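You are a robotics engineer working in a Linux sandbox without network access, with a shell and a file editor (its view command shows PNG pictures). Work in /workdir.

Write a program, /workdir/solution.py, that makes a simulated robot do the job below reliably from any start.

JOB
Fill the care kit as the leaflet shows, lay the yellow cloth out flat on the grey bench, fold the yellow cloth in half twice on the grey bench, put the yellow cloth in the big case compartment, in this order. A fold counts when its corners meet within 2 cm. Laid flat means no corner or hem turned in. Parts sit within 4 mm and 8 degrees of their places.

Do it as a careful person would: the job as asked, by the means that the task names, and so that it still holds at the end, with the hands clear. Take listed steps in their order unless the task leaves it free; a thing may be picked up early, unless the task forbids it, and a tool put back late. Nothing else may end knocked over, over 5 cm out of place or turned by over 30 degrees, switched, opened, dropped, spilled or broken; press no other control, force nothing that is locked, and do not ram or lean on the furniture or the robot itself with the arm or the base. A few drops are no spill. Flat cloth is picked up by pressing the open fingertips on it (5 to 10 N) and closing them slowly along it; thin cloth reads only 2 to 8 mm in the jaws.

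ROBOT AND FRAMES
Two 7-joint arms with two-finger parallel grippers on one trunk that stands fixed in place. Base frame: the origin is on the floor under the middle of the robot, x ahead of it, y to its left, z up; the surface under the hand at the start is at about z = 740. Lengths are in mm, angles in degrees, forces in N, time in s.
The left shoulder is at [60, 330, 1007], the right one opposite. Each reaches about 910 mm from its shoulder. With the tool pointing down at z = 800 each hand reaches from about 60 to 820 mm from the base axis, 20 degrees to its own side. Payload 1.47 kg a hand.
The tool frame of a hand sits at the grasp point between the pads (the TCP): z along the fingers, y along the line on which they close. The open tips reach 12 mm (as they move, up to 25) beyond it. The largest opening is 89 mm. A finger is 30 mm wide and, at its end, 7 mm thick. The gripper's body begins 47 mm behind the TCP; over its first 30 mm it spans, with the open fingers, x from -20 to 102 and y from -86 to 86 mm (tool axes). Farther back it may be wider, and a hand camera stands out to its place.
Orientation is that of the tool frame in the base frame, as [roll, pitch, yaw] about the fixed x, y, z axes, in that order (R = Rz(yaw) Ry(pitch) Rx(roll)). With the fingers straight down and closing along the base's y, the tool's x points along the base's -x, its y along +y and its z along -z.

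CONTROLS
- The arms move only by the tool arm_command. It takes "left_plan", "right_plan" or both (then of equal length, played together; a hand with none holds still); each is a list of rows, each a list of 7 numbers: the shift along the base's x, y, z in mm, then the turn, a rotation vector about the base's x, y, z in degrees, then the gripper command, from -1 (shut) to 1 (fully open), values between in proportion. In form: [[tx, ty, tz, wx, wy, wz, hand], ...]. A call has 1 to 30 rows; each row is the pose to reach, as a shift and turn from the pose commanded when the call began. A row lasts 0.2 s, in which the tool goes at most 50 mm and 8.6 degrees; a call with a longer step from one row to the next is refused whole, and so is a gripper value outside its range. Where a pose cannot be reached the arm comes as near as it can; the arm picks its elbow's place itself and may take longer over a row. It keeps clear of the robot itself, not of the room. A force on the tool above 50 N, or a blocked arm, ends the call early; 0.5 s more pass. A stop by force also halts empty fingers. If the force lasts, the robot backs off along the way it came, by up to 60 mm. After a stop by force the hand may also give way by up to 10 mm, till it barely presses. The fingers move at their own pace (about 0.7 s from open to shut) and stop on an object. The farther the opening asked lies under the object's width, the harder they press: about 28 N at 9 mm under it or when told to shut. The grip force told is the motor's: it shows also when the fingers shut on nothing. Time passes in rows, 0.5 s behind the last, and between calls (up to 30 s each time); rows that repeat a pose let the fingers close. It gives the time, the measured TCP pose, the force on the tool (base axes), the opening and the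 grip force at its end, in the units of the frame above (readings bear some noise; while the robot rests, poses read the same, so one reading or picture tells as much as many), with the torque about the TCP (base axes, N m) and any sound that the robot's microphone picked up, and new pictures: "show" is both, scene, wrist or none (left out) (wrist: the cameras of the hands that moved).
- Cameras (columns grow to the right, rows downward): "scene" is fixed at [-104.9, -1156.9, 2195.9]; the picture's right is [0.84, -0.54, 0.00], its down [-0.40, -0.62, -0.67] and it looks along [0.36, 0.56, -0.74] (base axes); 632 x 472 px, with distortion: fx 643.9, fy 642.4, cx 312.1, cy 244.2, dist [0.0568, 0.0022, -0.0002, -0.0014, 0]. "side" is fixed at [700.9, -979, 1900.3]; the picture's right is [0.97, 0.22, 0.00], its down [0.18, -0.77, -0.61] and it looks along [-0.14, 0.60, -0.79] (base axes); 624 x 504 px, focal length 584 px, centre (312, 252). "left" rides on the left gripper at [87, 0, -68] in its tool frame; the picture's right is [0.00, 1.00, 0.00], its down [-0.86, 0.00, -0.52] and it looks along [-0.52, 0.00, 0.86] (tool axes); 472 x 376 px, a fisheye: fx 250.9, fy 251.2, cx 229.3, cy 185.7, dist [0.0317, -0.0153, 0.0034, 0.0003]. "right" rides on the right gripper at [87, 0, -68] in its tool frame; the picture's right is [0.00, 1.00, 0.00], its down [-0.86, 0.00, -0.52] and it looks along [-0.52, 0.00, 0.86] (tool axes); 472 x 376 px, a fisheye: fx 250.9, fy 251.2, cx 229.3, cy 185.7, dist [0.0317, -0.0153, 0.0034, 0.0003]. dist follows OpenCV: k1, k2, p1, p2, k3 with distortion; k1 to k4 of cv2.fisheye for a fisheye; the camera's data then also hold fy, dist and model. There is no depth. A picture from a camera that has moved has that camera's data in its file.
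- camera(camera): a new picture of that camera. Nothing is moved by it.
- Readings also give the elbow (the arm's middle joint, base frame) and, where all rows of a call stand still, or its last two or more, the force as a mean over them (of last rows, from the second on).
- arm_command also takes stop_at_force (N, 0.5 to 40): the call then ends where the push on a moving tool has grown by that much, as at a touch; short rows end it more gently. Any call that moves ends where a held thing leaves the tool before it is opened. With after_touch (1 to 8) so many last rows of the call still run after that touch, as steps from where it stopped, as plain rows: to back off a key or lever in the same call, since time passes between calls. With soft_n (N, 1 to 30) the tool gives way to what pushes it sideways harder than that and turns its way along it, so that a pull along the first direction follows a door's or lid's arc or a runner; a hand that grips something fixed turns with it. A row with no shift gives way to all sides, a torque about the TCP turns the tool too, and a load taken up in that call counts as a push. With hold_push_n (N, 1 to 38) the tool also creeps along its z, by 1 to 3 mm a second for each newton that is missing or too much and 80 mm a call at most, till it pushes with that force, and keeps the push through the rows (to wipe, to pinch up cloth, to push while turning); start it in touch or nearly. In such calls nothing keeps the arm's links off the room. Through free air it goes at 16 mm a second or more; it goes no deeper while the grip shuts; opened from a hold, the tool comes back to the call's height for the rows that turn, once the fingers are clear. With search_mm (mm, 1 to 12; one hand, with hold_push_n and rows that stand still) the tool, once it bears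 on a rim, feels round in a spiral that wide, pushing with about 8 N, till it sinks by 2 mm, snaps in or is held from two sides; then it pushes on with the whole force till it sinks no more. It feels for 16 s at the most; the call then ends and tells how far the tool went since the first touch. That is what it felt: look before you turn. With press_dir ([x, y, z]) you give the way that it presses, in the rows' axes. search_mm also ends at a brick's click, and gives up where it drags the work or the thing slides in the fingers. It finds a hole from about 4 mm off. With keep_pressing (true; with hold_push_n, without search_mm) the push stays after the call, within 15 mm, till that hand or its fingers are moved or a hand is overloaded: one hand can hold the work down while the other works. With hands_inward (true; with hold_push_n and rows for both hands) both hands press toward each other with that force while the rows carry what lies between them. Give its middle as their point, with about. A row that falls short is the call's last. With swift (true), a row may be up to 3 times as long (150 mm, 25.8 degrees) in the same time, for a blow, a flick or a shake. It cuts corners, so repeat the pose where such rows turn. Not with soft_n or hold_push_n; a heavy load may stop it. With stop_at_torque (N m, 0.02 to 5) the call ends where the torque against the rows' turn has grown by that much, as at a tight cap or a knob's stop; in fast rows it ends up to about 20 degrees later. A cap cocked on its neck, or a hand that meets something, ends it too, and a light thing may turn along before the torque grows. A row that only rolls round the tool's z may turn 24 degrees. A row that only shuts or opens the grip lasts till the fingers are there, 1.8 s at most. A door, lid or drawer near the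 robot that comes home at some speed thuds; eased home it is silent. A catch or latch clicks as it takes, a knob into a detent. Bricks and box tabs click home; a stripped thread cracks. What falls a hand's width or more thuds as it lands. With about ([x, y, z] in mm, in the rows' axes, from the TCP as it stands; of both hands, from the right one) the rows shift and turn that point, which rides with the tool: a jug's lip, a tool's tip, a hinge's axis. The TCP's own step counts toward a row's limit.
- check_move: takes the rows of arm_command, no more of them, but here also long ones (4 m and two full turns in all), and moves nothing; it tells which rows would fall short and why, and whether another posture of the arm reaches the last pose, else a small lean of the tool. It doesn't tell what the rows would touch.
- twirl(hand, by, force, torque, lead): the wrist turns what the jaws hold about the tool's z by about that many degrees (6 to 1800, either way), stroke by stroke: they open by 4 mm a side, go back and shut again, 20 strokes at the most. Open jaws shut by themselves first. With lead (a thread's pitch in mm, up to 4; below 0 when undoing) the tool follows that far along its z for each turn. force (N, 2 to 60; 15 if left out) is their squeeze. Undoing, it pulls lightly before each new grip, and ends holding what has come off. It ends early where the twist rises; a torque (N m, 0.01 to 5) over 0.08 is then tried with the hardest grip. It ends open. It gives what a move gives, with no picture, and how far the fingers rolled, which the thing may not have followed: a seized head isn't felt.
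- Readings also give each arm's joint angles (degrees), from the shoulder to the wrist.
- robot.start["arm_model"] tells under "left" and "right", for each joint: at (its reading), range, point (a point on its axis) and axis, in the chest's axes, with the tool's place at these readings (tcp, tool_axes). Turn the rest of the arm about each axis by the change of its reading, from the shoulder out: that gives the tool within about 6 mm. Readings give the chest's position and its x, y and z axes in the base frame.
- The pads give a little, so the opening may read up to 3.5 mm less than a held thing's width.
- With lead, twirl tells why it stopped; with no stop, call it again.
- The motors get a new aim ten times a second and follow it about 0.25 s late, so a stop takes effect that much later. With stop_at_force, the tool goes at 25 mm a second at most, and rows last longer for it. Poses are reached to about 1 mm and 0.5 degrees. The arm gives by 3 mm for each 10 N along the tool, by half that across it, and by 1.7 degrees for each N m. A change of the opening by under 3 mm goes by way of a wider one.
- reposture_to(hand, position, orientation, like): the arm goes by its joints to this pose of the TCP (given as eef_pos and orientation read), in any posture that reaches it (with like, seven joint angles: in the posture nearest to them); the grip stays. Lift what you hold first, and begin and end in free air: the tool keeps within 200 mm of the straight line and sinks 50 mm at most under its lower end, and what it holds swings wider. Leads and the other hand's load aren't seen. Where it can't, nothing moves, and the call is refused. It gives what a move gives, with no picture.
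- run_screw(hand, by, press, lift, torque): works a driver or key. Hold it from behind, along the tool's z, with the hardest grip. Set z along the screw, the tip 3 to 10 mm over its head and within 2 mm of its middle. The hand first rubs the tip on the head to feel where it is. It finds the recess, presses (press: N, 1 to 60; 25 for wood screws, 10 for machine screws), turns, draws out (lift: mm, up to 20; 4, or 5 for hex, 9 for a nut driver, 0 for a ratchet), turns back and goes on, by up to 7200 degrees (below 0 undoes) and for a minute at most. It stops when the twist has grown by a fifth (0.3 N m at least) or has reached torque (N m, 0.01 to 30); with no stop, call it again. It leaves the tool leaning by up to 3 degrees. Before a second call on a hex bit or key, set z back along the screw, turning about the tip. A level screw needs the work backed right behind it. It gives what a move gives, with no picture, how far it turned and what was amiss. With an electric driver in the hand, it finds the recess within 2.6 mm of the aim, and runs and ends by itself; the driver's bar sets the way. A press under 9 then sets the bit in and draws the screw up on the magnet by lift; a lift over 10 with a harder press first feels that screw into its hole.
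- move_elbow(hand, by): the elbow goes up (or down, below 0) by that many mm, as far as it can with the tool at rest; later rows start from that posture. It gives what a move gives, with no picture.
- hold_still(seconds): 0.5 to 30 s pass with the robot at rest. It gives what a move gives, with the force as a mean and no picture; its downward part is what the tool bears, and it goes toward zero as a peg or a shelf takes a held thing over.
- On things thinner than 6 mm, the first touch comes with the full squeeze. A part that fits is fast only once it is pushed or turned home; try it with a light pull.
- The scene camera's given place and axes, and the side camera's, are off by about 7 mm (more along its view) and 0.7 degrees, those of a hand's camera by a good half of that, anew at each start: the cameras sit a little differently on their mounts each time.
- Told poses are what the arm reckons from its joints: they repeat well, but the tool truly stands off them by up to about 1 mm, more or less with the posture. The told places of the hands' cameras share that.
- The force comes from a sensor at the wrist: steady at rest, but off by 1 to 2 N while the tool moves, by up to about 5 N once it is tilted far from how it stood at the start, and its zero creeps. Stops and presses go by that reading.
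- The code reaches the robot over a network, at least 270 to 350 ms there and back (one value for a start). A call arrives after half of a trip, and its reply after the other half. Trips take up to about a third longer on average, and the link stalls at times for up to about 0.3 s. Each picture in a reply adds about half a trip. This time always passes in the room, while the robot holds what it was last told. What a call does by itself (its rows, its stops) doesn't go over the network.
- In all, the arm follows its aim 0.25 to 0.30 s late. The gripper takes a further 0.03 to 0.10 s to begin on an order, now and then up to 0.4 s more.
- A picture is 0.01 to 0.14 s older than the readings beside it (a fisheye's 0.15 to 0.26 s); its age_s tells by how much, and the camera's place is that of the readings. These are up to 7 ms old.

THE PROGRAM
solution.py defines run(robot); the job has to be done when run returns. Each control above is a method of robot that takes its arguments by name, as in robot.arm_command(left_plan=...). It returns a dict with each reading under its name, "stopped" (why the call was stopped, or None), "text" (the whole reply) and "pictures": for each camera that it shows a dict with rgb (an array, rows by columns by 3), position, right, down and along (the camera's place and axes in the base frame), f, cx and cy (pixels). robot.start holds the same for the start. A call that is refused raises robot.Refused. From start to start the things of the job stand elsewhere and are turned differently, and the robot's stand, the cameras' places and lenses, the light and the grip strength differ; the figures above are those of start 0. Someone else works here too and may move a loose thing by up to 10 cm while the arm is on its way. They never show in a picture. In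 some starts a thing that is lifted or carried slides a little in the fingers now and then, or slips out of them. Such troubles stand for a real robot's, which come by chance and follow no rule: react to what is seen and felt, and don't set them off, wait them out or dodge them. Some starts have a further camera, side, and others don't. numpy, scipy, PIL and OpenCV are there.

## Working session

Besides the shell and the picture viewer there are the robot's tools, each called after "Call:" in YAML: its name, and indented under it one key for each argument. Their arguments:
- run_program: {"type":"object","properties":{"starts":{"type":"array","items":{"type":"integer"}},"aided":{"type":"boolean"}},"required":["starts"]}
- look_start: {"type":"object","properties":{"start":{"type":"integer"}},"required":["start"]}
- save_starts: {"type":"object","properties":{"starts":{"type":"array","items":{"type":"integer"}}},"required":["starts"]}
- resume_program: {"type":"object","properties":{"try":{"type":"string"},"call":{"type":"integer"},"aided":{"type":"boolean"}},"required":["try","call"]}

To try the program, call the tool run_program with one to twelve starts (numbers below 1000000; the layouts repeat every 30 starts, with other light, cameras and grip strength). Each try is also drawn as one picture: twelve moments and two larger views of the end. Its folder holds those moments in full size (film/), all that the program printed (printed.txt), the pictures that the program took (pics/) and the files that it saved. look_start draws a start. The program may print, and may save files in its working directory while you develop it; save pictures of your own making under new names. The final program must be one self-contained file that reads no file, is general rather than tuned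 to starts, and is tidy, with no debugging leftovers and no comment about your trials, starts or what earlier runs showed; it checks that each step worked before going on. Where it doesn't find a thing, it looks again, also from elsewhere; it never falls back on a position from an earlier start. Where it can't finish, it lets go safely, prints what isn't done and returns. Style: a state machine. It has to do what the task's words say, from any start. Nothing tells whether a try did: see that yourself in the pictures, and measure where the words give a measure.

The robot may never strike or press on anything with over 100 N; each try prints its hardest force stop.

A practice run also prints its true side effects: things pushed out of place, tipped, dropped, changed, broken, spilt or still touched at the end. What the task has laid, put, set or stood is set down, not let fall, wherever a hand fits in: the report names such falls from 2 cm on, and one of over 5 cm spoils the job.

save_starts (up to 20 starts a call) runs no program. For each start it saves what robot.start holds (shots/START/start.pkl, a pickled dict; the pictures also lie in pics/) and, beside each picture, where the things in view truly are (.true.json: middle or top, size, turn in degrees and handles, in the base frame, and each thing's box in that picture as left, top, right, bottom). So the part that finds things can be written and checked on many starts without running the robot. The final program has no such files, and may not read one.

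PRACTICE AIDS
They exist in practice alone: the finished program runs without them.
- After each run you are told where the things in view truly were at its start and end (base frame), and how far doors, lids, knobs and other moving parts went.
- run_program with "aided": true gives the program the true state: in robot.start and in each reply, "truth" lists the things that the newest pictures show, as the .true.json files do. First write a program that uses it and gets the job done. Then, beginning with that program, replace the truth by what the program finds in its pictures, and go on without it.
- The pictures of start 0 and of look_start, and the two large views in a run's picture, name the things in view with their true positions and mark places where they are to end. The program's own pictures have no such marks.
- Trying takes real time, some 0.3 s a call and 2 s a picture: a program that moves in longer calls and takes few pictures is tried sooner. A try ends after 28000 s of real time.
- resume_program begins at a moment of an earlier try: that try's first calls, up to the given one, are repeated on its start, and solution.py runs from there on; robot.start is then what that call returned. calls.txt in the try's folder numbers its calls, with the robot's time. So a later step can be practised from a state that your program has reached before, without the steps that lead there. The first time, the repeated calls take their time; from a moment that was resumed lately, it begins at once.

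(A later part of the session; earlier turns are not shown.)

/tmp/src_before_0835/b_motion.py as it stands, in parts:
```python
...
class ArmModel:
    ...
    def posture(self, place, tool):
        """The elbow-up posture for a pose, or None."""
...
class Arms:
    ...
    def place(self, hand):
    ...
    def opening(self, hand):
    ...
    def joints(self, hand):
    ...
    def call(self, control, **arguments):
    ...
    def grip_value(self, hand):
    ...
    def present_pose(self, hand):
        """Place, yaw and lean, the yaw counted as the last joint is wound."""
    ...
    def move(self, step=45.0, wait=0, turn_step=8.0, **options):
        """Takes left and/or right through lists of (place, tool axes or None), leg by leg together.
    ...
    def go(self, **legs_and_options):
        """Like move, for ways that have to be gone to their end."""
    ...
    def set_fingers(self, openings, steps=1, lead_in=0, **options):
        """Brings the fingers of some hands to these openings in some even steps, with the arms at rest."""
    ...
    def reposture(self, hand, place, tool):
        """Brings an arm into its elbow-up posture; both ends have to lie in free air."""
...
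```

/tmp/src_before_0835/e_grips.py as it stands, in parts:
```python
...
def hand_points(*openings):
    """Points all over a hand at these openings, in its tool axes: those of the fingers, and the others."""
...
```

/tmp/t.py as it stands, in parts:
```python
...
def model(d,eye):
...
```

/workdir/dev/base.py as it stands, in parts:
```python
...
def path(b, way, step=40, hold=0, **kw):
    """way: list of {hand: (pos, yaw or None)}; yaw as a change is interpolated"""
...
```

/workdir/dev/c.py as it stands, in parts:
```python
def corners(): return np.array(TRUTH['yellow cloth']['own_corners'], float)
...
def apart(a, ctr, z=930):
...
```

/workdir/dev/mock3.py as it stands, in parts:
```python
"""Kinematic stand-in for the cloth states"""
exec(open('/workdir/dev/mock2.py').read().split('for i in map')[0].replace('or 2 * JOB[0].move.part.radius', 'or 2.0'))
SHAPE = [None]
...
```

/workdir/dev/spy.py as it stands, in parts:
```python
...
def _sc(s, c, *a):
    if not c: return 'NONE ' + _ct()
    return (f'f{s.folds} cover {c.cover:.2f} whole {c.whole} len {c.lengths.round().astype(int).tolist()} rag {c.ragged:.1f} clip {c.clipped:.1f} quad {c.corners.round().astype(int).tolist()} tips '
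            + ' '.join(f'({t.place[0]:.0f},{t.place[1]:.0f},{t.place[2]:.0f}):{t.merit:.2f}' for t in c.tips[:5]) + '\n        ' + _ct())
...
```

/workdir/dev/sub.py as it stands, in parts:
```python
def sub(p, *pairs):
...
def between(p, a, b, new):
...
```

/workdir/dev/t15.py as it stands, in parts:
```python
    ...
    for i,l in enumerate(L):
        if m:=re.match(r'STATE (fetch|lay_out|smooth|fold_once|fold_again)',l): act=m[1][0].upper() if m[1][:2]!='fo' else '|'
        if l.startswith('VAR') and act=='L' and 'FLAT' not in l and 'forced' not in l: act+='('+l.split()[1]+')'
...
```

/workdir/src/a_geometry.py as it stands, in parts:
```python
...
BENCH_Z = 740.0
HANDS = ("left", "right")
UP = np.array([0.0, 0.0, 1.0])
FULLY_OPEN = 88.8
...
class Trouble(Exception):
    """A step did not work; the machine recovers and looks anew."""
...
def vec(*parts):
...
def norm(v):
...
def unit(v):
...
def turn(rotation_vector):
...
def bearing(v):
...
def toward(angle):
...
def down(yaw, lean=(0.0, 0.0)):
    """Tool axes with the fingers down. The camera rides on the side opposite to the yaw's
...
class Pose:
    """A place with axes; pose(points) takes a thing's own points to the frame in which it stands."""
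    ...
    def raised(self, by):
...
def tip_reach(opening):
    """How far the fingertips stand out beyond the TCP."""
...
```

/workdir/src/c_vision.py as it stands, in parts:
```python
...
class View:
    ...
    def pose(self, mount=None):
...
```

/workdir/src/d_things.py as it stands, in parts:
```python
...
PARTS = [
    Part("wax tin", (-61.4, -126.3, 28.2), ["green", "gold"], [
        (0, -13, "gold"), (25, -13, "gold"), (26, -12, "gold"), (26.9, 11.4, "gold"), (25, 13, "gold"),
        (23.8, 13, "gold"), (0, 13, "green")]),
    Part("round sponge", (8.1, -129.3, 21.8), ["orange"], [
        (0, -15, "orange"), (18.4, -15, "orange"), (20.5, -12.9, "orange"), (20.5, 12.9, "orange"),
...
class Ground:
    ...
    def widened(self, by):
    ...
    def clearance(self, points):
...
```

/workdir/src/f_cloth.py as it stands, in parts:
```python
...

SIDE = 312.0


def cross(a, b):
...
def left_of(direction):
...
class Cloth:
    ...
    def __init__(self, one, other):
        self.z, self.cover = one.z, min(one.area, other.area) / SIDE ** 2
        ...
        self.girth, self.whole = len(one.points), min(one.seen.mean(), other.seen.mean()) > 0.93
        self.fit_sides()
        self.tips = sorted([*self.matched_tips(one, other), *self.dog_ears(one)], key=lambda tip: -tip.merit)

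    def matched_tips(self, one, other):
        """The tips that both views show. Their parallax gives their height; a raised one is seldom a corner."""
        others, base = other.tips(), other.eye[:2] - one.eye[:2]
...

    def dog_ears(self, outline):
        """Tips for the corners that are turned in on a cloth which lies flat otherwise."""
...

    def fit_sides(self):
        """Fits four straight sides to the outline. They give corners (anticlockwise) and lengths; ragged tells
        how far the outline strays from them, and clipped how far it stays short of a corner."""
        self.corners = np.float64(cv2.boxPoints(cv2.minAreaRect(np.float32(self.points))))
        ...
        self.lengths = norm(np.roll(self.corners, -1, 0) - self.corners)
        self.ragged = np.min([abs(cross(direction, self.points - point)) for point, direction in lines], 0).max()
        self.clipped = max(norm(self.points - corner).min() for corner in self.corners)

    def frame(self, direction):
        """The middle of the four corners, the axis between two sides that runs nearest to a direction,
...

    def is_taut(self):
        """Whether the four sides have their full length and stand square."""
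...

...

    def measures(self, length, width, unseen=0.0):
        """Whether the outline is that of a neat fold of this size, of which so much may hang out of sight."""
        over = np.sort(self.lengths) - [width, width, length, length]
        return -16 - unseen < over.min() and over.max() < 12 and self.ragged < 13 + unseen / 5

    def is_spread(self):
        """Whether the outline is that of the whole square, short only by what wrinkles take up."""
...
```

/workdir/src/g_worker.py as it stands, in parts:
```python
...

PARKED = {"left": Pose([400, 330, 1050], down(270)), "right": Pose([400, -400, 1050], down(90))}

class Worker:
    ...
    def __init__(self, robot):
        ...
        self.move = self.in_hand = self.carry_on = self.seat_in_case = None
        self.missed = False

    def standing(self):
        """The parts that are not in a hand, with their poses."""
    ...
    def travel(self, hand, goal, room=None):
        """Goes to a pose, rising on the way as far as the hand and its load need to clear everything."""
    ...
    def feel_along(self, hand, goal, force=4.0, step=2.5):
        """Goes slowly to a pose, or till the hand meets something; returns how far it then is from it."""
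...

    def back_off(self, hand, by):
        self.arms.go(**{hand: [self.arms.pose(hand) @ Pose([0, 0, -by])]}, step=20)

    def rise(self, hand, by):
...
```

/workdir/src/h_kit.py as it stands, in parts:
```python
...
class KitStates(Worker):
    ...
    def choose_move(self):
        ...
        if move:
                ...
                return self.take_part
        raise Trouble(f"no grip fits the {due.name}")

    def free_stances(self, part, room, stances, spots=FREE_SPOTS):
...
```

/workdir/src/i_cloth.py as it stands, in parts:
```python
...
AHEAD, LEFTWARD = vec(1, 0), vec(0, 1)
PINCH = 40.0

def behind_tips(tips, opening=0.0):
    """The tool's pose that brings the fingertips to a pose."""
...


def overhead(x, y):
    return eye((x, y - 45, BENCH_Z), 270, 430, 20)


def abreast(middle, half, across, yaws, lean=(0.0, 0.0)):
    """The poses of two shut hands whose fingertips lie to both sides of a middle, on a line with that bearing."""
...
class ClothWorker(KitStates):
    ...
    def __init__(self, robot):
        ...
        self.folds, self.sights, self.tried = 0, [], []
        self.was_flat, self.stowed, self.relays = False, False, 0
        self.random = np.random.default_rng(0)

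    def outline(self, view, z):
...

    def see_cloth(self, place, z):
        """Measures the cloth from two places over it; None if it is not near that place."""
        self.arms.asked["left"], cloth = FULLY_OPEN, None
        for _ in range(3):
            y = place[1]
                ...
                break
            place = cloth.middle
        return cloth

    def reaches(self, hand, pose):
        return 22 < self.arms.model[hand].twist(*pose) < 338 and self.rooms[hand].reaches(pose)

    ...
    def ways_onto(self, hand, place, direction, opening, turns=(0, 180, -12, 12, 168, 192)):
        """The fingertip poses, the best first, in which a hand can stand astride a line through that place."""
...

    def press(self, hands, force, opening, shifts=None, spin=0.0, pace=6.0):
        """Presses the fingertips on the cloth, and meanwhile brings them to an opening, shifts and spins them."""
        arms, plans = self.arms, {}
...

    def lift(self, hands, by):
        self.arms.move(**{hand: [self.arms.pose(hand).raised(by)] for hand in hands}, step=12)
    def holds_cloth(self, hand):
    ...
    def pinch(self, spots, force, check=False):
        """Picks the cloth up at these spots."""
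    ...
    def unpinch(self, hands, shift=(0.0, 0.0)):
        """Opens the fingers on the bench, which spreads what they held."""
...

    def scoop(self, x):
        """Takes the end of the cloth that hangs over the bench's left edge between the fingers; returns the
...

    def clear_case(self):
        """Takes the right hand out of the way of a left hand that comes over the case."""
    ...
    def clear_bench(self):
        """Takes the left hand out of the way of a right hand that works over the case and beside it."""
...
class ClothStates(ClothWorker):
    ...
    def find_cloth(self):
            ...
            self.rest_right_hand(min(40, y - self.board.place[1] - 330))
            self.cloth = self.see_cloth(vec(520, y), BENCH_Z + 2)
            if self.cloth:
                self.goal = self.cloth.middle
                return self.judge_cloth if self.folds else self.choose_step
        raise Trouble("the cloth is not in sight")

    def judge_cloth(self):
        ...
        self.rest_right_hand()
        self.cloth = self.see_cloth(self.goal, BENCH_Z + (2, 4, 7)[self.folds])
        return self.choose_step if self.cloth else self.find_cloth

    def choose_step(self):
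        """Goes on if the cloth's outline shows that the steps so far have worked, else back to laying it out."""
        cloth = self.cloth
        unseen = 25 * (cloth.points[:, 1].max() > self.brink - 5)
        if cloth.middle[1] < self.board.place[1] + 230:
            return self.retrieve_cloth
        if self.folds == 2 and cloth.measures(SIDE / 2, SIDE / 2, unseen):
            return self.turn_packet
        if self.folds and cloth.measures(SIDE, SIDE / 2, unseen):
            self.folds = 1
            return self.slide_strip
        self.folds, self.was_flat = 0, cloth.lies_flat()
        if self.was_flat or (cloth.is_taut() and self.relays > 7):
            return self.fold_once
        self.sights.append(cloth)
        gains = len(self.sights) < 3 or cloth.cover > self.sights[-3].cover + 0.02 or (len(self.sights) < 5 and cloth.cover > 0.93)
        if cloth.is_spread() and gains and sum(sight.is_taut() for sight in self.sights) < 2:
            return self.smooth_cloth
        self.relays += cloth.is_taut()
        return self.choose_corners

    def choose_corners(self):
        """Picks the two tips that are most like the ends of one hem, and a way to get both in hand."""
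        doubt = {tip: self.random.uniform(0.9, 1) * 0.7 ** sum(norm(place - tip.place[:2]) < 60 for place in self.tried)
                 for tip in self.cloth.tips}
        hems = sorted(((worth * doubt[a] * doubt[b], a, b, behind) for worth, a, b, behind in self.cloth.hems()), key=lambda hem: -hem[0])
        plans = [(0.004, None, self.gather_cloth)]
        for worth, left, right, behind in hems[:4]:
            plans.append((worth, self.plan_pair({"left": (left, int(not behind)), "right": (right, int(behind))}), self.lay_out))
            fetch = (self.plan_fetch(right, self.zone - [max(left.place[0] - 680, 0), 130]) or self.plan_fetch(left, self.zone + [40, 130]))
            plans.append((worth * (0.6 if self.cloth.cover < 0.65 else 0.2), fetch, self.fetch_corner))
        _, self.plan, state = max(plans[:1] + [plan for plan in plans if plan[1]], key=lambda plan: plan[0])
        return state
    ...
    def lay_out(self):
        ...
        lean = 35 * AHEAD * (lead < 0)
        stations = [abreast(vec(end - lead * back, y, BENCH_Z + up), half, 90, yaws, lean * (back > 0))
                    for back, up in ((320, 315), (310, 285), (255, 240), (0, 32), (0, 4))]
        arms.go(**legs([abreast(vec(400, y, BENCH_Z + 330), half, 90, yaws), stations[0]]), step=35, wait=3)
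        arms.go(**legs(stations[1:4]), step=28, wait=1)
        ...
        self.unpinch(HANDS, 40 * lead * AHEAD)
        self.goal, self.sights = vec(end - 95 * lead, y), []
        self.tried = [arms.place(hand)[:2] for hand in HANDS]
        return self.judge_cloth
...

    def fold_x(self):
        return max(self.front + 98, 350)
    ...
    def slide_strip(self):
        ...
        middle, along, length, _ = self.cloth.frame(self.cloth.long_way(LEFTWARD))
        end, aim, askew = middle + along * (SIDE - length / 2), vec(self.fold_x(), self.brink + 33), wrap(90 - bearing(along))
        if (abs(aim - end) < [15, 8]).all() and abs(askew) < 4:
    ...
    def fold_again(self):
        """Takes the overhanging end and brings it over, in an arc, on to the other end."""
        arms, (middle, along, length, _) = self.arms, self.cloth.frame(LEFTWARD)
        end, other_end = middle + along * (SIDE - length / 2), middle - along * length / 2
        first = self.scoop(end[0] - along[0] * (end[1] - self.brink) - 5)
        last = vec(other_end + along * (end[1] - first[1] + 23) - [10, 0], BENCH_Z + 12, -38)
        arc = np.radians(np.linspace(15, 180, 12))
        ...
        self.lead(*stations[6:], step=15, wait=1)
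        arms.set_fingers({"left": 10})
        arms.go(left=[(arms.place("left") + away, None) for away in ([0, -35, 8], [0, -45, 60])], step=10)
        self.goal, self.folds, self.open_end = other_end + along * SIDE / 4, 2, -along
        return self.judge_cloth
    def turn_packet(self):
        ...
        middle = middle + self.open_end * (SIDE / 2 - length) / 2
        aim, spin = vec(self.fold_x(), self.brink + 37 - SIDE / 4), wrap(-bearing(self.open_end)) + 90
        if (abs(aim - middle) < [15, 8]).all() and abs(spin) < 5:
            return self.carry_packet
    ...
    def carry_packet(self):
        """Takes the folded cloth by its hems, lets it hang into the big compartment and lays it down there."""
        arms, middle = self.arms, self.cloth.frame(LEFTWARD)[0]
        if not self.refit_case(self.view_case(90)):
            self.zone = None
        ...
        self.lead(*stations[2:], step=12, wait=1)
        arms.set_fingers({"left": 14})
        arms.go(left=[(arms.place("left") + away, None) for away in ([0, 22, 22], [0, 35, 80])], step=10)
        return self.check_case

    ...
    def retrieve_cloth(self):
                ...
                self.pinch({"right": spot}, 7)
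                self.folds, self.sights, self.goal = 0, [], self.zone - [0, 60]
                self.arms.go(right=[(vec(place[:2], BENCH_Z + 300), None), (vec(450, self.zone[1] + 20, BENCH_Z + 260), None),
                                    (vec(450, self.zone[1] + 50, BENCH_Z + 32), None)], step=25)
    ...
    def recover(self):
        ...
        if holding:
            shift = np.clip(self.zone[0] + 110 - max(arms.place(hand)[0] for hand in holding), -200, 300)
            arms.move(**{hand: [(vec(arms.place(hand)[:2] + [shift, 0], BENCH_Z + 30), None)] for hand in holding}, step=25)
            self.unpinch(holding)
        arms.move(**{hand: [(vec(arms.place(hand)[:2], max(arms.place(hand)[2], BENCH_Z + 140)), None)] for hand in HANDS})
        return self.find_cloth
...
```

View /workdir/v/a.png

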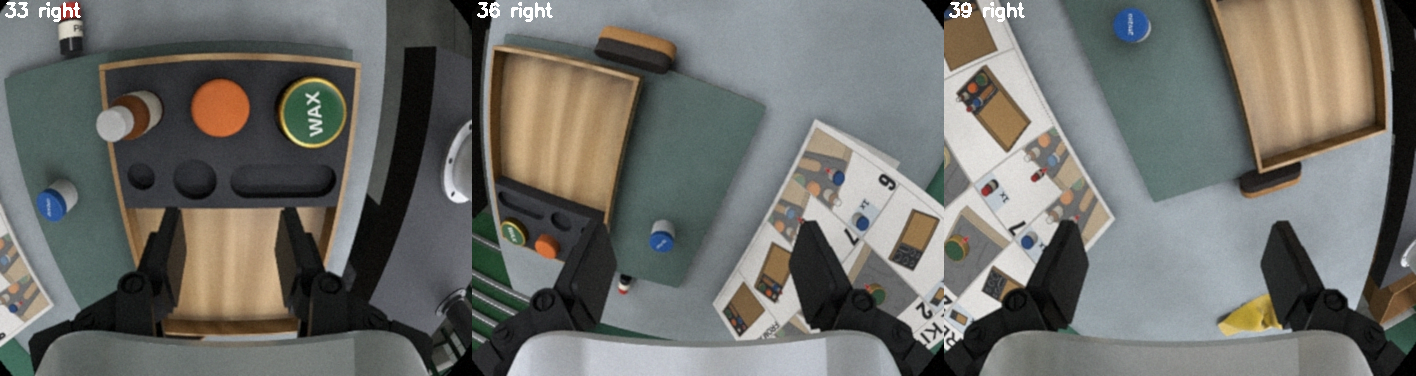

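```bash
cd /workdir; cp -r src /tmp/src_before_1000; cat dev/sub.py; cat > /tmp/ed1.py <<'E'
import sys; sys.path.insert(0,'/workdir/dev')
from sub import sub, between
B,F,G,H,I=[f'/workdir/src/{n}.py' for n in ('b_motion','f_cloth','g_worker','h_kit','i_cloth')]

open(B,'a').write('''
    def settle(self, hand):
        """Repostures an arm whose shoulder has drifted far round, as it soon runs into a joint's end then."""
        like = self.model[hand].posture(*self.pose(hand))
        if like is not None and abs(like - self.joints(hand))[:3].max() > 45:
            with suppress(Trouble):
                self.reposture(hand, *self.pose(hand))
''')

# ---- cloth measures
between(F,'''    def dog_ears(self, outline):''','''    def fit_sides''','')
sub(F,'''        self.fit_sides()
        self.tips = sorted([*self.matched_tips(one, other), *self.dog_ears(one)], key=lambda tip: -tip.merit)
''','''        self.fit_sides()
        self.tips = sorted(self.matched_tips(one, other), key=lambda tip: -tip.merit)
        self.heights = np.array([max((tip.place[2] - self.z for tip in self.tips if norm(tip.place[:2] - corner) < 25), default=0)
                                 for corner in self.corners])
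''',
'''They give corners (anticlockwise) and lengths; ragged tells
        how far the outline strays from them, and clipped how far it stays short of a corner."""''',
'''They give corners (anticlockwise) and lengths; clips tell how far
        the outline stays short of each corner, and ragged how far it strays from the sides elsewhere."""''',
'''        self.ragged = np.min([abs(cross(direction, self.points - point)) for point, direction in lines], 0).max()
        self.clipped = max(norm(self.points - corner).min() for corner in self.corners)
''','''        apart = norm(self.points[:, None] - self.corners)
        self.clips = apart.min(0)
        elsewhere = self.points[(apart > 1.5 * self.clips + 8).all(1)]
        self.ragged = np.min([abs(cross(direction, elsewhere - point)) for point, direction in lines], 0).max(initial=0)
''')
between(F,'''    def is_taut(self):''','''    def measures''','''    def is_taut(self, slack=11):
        """Whether the four sides have their full length and stand square."""
        askew = np.ptp(norm(self.corners[:2] - self.corners[2:]))
        return self.lengths.min() > SIDE - slack and askew < 9 + slack and self.cover > 0.88 and self.clips.max() < 60

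    def lies_flat(self):
        return self.is_taut() and self.ragged < 6.5 and self.clips.max() < TURNED_IN

    def worst_corner(self):
        """The corner that is most turned in or up: where it belongs, the direction out of it, and how far short it is."""
        k = np.argmax(np.maximum(self.clips / TURNED_IN, self.heights / TURNED_UP))
        return self.corners[k], unit(self.corners[k] - self.corners.mean(0)), self.clips[k]

''')
sub(F,'SIDE = 312.0\n','SIDE = 312.0\nTURNED_IN, TURNED_UP = 12.0, 6.0\n',
'''over.max() < 12 and self.ragged < 13 + unseen / 5''','''over.max() < 12 and max(self.ragged, self.clips.max() - 4) < 13 + unseen / 5''')

# ---- press moves up to the Worker
s=open(I).read()
a=s.index('    def press(self, hands'); b=s.index('    def lift(self')
press=s[a:b]; s=s[:a]+s[b:]
a=s.index('def behind_tips'); b=s.index('def overhead'); bt=s[a:b]; s=s[:a]+s[b:]
open(I,'w').write(s)
sub(G,'    def back_off(',press.replace('on the cloth,','down,')+'    def back_off(','PARKED = {',bt+'PARKED = {',
    '''        self.missed = False
''','''        self.missed = False
        self.random = np.random.default_rng(0)
''')

sub(H,'''        raise Trouble(f"no grip fits the {due.name}")
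''','''        return self.drag_part

    def drag_part(self):
        """Draws the part that is due, but that no grip fits, to where it has more room, under the shut fingertips."""
        part = next(part for part in PARTS if part not in self.seated)
        room, points = self.room(without=part), self.loose[part](part.rims)
        around, top = room.ground.widened(30), vec(self.loose[part].place[:2], points[:, 2].max())
        shifts = [vec(60 * toward(angle), 0) for angle in self.random.uniform(0, 360, 24)]
        shifts = [shift for shift in shifts if room.ground.clearance(points + np.linspace(shift / 4, shift, 4)[:, None]).min() > -4]
        touches = [behind_tips(Pose(top, down(yaw))) for yaw in (180, 135, 225, 90, 270)]
        touches = [touch for touch in touches if room.reaches(touch) and room.snug.clearance(touch(hand_points(0)[1])).min() > 15]
        if not shifts or not touches:
            raise Trouble(f"no grip fits the {part.name}")
        shift = min(shifts, key=lambda shift: norm(top + shift - self.board.place) / 60 - around.clearance(points + shift).clip(max=0).mean())
        self.arms.asked["right"] = 0.0
        self.travel("right", touches[0].raised(25))
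        if self.feel_along("right", touches[0].raised(-15), force=3) > 2:
            self.press(["right"], 4, 0, {"right": shift[:2]}, pace=4)
        self.rise("right", 90)
        return self.find_parts
''')

sub(I,'''        self.was_flat, self.stowed, self.relays = False, False, 0
        self.random = np.random.default_rng(0)
''','''        self.was_flat = self.stowed = False
        self.relays = self.sweeps = self.scrapes = 0
''',
'''    def see_cloth(self, place, z):
        """Measures the cloth from two places over it; None if it is not near that place."""
        self.arms.asked["left"], cloth = FULLY_OPEN, None
''','''    def see_cloth(self, place):
        """Measures the cloth from two places over it; None if it is not near that place."""
        self.arms.asked["left"], cloth, z = FULLY_OPEN, None, BENCH_Z + (2, 4, 7)[self.folds]
''',
'''            place = cloth.middle
        return cloth
''','''            place = cloth.middle
        for hand in HANDS:
            self.arms.settle(hand)
        return cloth
''')
between(I,'''    def scoop(self, x):''','''    def clear_case''','''    def move_upper_finger(self, openings):
        """Takes the leaning left hand through these openings while its lower fingertip stays where it is."""
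        arms, tool, first, rows = self.arms, self.arms.tool("left"), self.arms.opening("left"), []
        for arms.asked["left"] in openings:
            wider, longer = arms.asked["left"] - first, tip_reach(arms.asked["left"]) - tip_reach(first)
            rows.append([*map(float, tool @ [0, np.sign(tool[2, 1]) * wider / 2, -longer]), 0, 0, 0, arms.grip_value("left")])
        arms.call("arm_command", left_plan=rows)

    def let_slip(self, *shifts):
        """Opens the leaning left hand and draws it out from under the cloth's end."""
        self.arms.set_fingers({"left": self.arms.opening("left") + 7})
        self.move_upper_finger([*np.linspace(self.arms.asked["left"], 36, 5)[1:], 36])
        self.arms.go(left=[(self.arms.place("left") + shift, None) for shift in shifts], step=10)

    def scoop(self, x):
        """Takes the end of the cloth that hangs over the bench's left edge between the fingers; returns the
        fingertips' station."""
        arms, tool = self.arms, down(180, -LEFTWARD * 55)

        def lower_tip_at(out, up):
            return behind_tips(Pose(vec(x, self.brink + out, BENCH_Z + up) + tool[:, 1] * np.sign(tool[2, 1]) * 40, tool), 80)

        arms.asked["left"] = 80.0
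        arms.go(left=[lower_tip_at(64, 130)])
        arms.settle("left")
        arms.go(left=[lower_tip_at(64, -20)])
        for out in (5.5, 8.5, 11.5):
            arms.go(left=[lower_tip_at(60, -43), lower_tip_at(out + 12, -43)], step=14)
            if not arms.move(left=[lower_tip_at(out, -43), lower_tip_at(out, 0)], step=5, stop_at_force=8):
                break
        else:
            raise Trouble("the lower finger does not get past the bench's edge")
        self.move_upper_finger([70, 60, 50, 40, 30, 20, 10, 0, 0, 0, 0])
        if not self.holds_cloth("left"):
            raise Trouble("the fingers did not close on the cloth's end")
        return vec(arms.pose("left")([0, 0, tip_reach(0)]), 55)

''')
sub(I,'''            self.cloth = self.see_cloth(vec(520, y), BENCH_Z + 2)
            if self.cloth:
                self.goal = self.cloth.middle
                return self.judge_cloth if self.folds else self.choose_step
''','''            self.cloth = self.see_cloth(vec(520, y))
            if self.cloth:
                return self.choose_step
''','self.see_cloth(self.goal, BENCH_Z + (2, 4, 7)[self.folds])','self.see_cloth(self.goal)')
between(I,'''    def choose_step(self):''','''    def choose_corners''','''    def choose_step(self):
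        """Goes on if the cloth's outline shows that the steps so far have worked, else back to laying it out."""
        cloth = self.cloth
        unseen = 25 * (cloth.points[:, 1].max() > self.brink - 5)
        if cloth.middle[1] < self.board.place[1] + 230:
            return self.check_case if self.folds == 2 else self.retrieve_cloth
        if self.folds == 2 and cloth.measures(SIDE / 2, SIDE / 2, unseen):
            return self.turn_packet
        if self.folds and cloth.measures(SIDE, SIDE / 2, unseen):
            self.folds = 1
            return self.slide_strip
        self.folds, self.was_flat = 0, cloth.lies_flat()
        return self.choose_flattening

    def choose_flattening(self):
        """Sees to the corners of a cloth that lies nearly flat, smooths it while that helps, or lays it out anew."""
        cloth = self.cloth
        turned_in, turned_up = cloth.clips.max() > TURNED_IN, cloth.heights.max() > TURNED_UP
        if cloth.is_taut(20) and self.sweeps < max(turned_in, 2 * turned_up):
            return self.sweep_corner
        if cloth.is_taut(20) and turned_in and self.scrapes < 5:
            return self.scrape_corner
        if self.was_flat or (cloth.is_taut() and self.relays > 5):
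            return self.fold_once
        self.sights.append(cloth)
        gains = len(self.sights) < 3 or cloth.cover > self.sights[-3].cover + 0.02 or (len(self.sights) < 5 and cloth.cover > 0.93)
        if cloth.is_spread() and gains and sum(sight.is_taut() for sight in self.sights) < 2:
            return self.smooth_cloth
        self.relays += cloth.is_taut()
        return self.choose_corners

''')
sub(I,'''        stations = [abreast(vec(end - lead * back, y, BENCH_Z + up), half, 90, yaws, lean * (back > 0))
                    for back, up in ((320, 315), (310, 285), (255, 240), (0, 32), (0, 4))]
''','''        for share in (1, 0.85, 0.7, 0.55):
            stations = [abreast(vec(end - lead * share * back, y, BENCH_Z + up), half, 90, yaws, lean * (back > 0))
                        for back, up in ((320, 315), (310, 285), (255, 240), (0, 32), (0, 4))]
            if all(self.rooms[hand].reaches(stations[0][hand]) for hand in HANDS):
                break
''','''        self.goal, self.sights = vec(end - 95 * lead, y), []
''','''        self.goal, self.sights, self.sweeps = vec(end - 95 * lead, y), [], 0
''','''    def fold_x(self):''','''    def sweep_corner(self):
        """Passes the fingertips outward just above a corner, which lays it down if it is turned up or over."""
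        corner, outward, short = self.cloth.worst_corner()
        self.sweeps += 1
        ways = [(hand, way) for hand in HANDS for way in self.ways_onto(hand, corner + 20 * outward, left_of(outward), 0, (0, 180, 90, 270))]
        for hand, way in ways[:1]:
            if hand == "right":
                self.clear_bench()
            stations = [behind_tips(Pose(vec(corner - back * outward, BENCH_Z + up), way.axes))
                        for back, up in ((2 * short + 34, 16), (2 * short + 16, 3.5), (-22, 3.5), (-30, 45))]
            self.arms.asked[hand] = 0.0
            self.travel(hand, stations[0].raised(40))
            self.arms.go(**{hand: stations}, step=8)
        self.goal = self.cloth.middle
        return self.judge_cloth

    def scrape_corner(self):
        """Draws a corner that is turned under over the bench's left edge, which catches it and turns it out."""
        corner, outward, short = self.cloth.worst_corner()
        self.scrapes += 1
        for spot in self.ways_onto("left", corner - (2 * short + 45) * outward, left_of(outward), PINCH, (0, 180, -20, 20, 160, 200)):
            axes = turn(UP * (90 - bearing(outward))) @ spot.axes
            way = [behind_tips(Pose([self.fold_x() + 90, self.brink + out, BENCH_Z + up], axes))
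                   for out, up in ((-60, short + 75), (30, short + 60), (30, 6), (-70 - short, 6))]
            if all(self.reaches("left", pose) for pose in way):
                self.pinch({"left": spot}, 7)
                self.arms.go(left=[behind_tips(spot).raised(short + 75), *way[:2]], step=30)
                self.arms.go(left=way[2:], step=7)
                self.unpinch(["left"])
                self.goal, self.sights, self.tried = vec(self.zone[0], self.brink - 230), [], []
                return self.judge_cloth
        return self.choose_corners

    def fold_x(self):''',
'self.brink + 33)','self.brink + 29)','first[1] + 23)','first[1] + 20)',
'''        arms.set_fingers({"left": 10})
        arms.go(left=[(arms.place("left") + away, None) for away in ([0, -35, 8], [0, -45, 60])], step=10)
''','''        self.let_slip([0, -35, 8], [0, -45, 60])
''','''        arms, (middle, along, length, _) = self.arms, self.cloth.frame(LEFTWARD)
        end, other_end''','''        middle, along, length, _ = self.cloth.frame(LEFTWARD)
        end, other_end''',
'self.brink + 37 - SIDE / 4','self.brink + 32 - SIDE / 4','''        if (abs(aim - middle) < [15, 8]).all() and abs(spin) < 5:''','''        if (abs(aim - middle) < [20, 7]).all() and abs(spin) < 8:''',
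'''        arms.set_fingers({"left": 14})
        arms.go(left=[(arms.place("left") + away, None) for away in ([0, 22, 22], [0, 35, 80])], step=10)
''','''        self.let_slip([0, 22, 22], [0, 35, 80])
''','''        arms, middle = self.arms, self.cloth.frame(LEFTWARD)[0]
''','''        middle = self.cloth.frame(LEFTWARD)[0]
''','''            shift = np.clip(self.zone[0] + 110 - max(arms.place(hand)[0] for hand in holding), -200, 300)
            arms.move(**{hand: [(vec(arms.place(hand)[:2] + [shift, 0], BENCH_Z + 30), None)] for hand in holding}, step=25)
            self.unpinch(holding)
''','''            places = {hand: vec(arms.place(hand)[:2], max(arms.place(hand)[2], BENCH_Z + 220)) for hand in holding}
            arms.move(**{hand: [(places[hand], None)] for hand in holding}, step=25)
            if len(holding) == 1:
                arms.settle(*holding)
            shift = self.zone + [50, 0] - np.mean(list(places.values()), 0)[:2]
            arms.go(**{hand: [Pose(vec(places[hand][:2] + share * shift, z), down(arms.present_pose(hand)[3]))
                              for share, z in ((0.8, BENCH_Z + 200), (1, BENCH_Z + 30))] for hand in holding}, step=25)
            self.unpinch(holding)
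''','''                self.folds, self.sights, self.goal = 0, [], self.zone - [0, 60]
''','''                self.folds, self.sights, self.goal = 0, [], self.zone - [0, 60]
''')
E
python3 /tmp/ed1.py && sed -i 's/c\.clipped:\.1f}/c.clips.max():.1f} h {c.heights.round().astype(int).tolist()}/' dev/spy.py && sed -i 's/fetch|lay_out|smooth|/fetch|lay_out|smooth|sweep|scrape|/' dev/cl.py dev/steps.py && grep -n "clip " dev/spy.py dev/t15.py dev/t16.py | cut -c1-200; grep -n clipped src/*.py dev/mock3.py; cat dev/mock3.py
```

```text
def sub(p, *pairs):
    p = '/workdir/' + p; s = open(p).read()
    for a, b in zip(pairs[::2], pairs[1::2]):
        assert a in s, (p, a)
        s = s.replace(a, b)
    open(p, 'w').write(s)
def between(p, a, b, new):
    p = '/workdir/' + p; s = open(p).read(); i = s.index(a); j = s.index(b, i) if b else len(s)
    open(p, 'w').write(s[:i] + new + s[j:])
src/f_cloth.py:133:        how far the outline strays from them, and clipped how far it stays short of a corner."""
src/f_cloth.py:144:        self.clipped = max(norm(self.points - corner).min() for corner in self.corners)
src/f_cloth.py:170:        return self.is_taut() and self.ragged < 6.5 and self.clipped < 7.5
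"""Kinematic stand-in for the cloth states"""
exec(open('/workdir/dev/mock2.py').read().split('for i in map')[0].replace('or 2 * JOB[0].move.part.radius', 'or 2.0'))
SHAPE = [None]
def fake(poly, eye):
    o = Outline.__new__(Outline); poly = np.array(poly, float)
    if cv2.contourArea(np.float32(poly), True) < 0: poly = poly[::-1]
    o.points = ndimage.gaussian_filter1d(np.vstack([np.linspace(a, b, int(norm(b - a)), endpoint=False) for a, b in zip(poly, np.roll(poly, -1, 0))]), 2, axis=0, mode='wrap')
    o.seen = np.ones(len(o.points), bool); o.eye = eye; o.z = 742; o.shading = lambda *a: 0.03; o.area = cv2.contourArea(np.float32(poly)); return o
ClothWorker.outline = lambda s, v, z: fake(SHAPE[0], v.hand_pose([87, 0, -68]))
rect = lambda m, a, b: [vec(m) + vec(x * a, y * b) / 2 for x, y in ((-1, -1), (1, -1), (1, 1), (-1, 1))]
def hook(name, shape):
    f = getattr(ClothStates, name)
    def g(s):
        r = f(s); SHAPE[0] = shape(s); return r
    g.__name__ = name; setattr(ClothStates, name, g)
def fetched(s):
    P = np.array(SHAPE[0]); k = np.argmin(norm(P - s.plan[0].place[:2])); p = s.arms.place('left')[:2]
    P[k] = p + 20 * unit(p - P.mean(0)); return P
hook('fetch_corner', fetched); hook('lay_out', lambda s: rect(s.zone, 300, 290)); hook('smooth_cloth', lambda s: rect(s.goal, 312, 312 if len(s.sights) > 1 else 295))
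hook('fold_once', lambda s: rect(s.goal, 156, 312)); hook('slide_strip', lambda s: rect(s.goal, 156, 312)); hook('fold_again', lambda s: rect(s.goal, 156, 156)); hook('turn_packet', lambda s: rect(s.goal, 156, 156)); hook('carry_packet', lambda s: rect(s.case([0, 63, 0])[:2], 156, 156))
for arg in sys.argv[1:]:
    i, *d = map(int, arg.split(',')); d = vec(d or [0, 0])
    LOG = open(f'/tmp/mock_log{i}.txt', 'w'); T = truth(i); b = T['big case compartment']['top']; C = level_pose(b[0] + d[0], b[1] - 63 + d[1], 782, 0)
    c = np.array(T['yellow cloth']['own_corners'], float)[:, :2] + d; n = unit(left_of(c[3] - c[2]))
    SHAPE[0] = [c[2], (c[2] + c[3]) / 2 + n * 70, c[3], (c[3] + c[0]) / 2 + [15, 25], c[0], c[0] + [-15, 20], c[0] + [-10, 45], c[0] + [10, 60], (c[0] + c[2]) / 2 + [30, 10]]
    Case.seek = lambda *a: (C, 1.0); L = Pose(*FOUND[i]['leaflet']) if i in FOUND and not d.any() else C @ Pose([320, 30, -42]); Leaflet.seek = lambda *a: (L, 1.0)
    Part.seek = lambda s, *a: (C @ s.seat(), 1.0)
    bench_end = lambda v, start, out: start[0] - C.place[0] + 153 if out[0] else C.place[1] + 845 - start[1]
    m = Mock(i); t = time.time(); _print = lambda *a: None; run(m); LOG.close()
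    lines = open(f'/tmp/mock_log{i}.txt').read().split('\n')
    sys.stdout.write(f'{arg} {C.place[:2].round()} rows {m.rows} cpu {time.time()-t:.0f} ' + ' | '.join(l[6:90] if 'CRASH' not in l else '\n'.join(lines[k:k+24]) for k, l in enumerate(lines) if 'PRINT' in l) + ' ' + ' '.join(l[6:12] for l in lines if l.startswith(('STATE fe', 'STATE lay', 'STATE sm'))) + ' ' + ''.join(l[l.index('zone'):][:17] for l in lines if 'zone' in l)[:17] + '\n'); sys.stdout.flush()Traceback (most recent call last):
  File "/tmp/ed1.py", line 15, in <module>
    between(F,'''    def dog_ears(self, outline):''','''    def fit_sides''','')
    ~~~~~~~^^^^^^^^^^^^^^^^^^^^^^^^^^^^^^^^^^^^^^^^^^^^^^^^^^^^^^^^^^^^^^^^^^^^^
  File "/workdir/dev/sub.py", line 8, in between
    p = '/workdir/' + p; s = open(p).read(); i = s.index(a); j = s.index(b, i) if b else len(s)
                             ~~~~^^^
FileNotFoundError: [Errno 2] No such file or directory: '/workdir//workdir/src/f_cloth.py'
```

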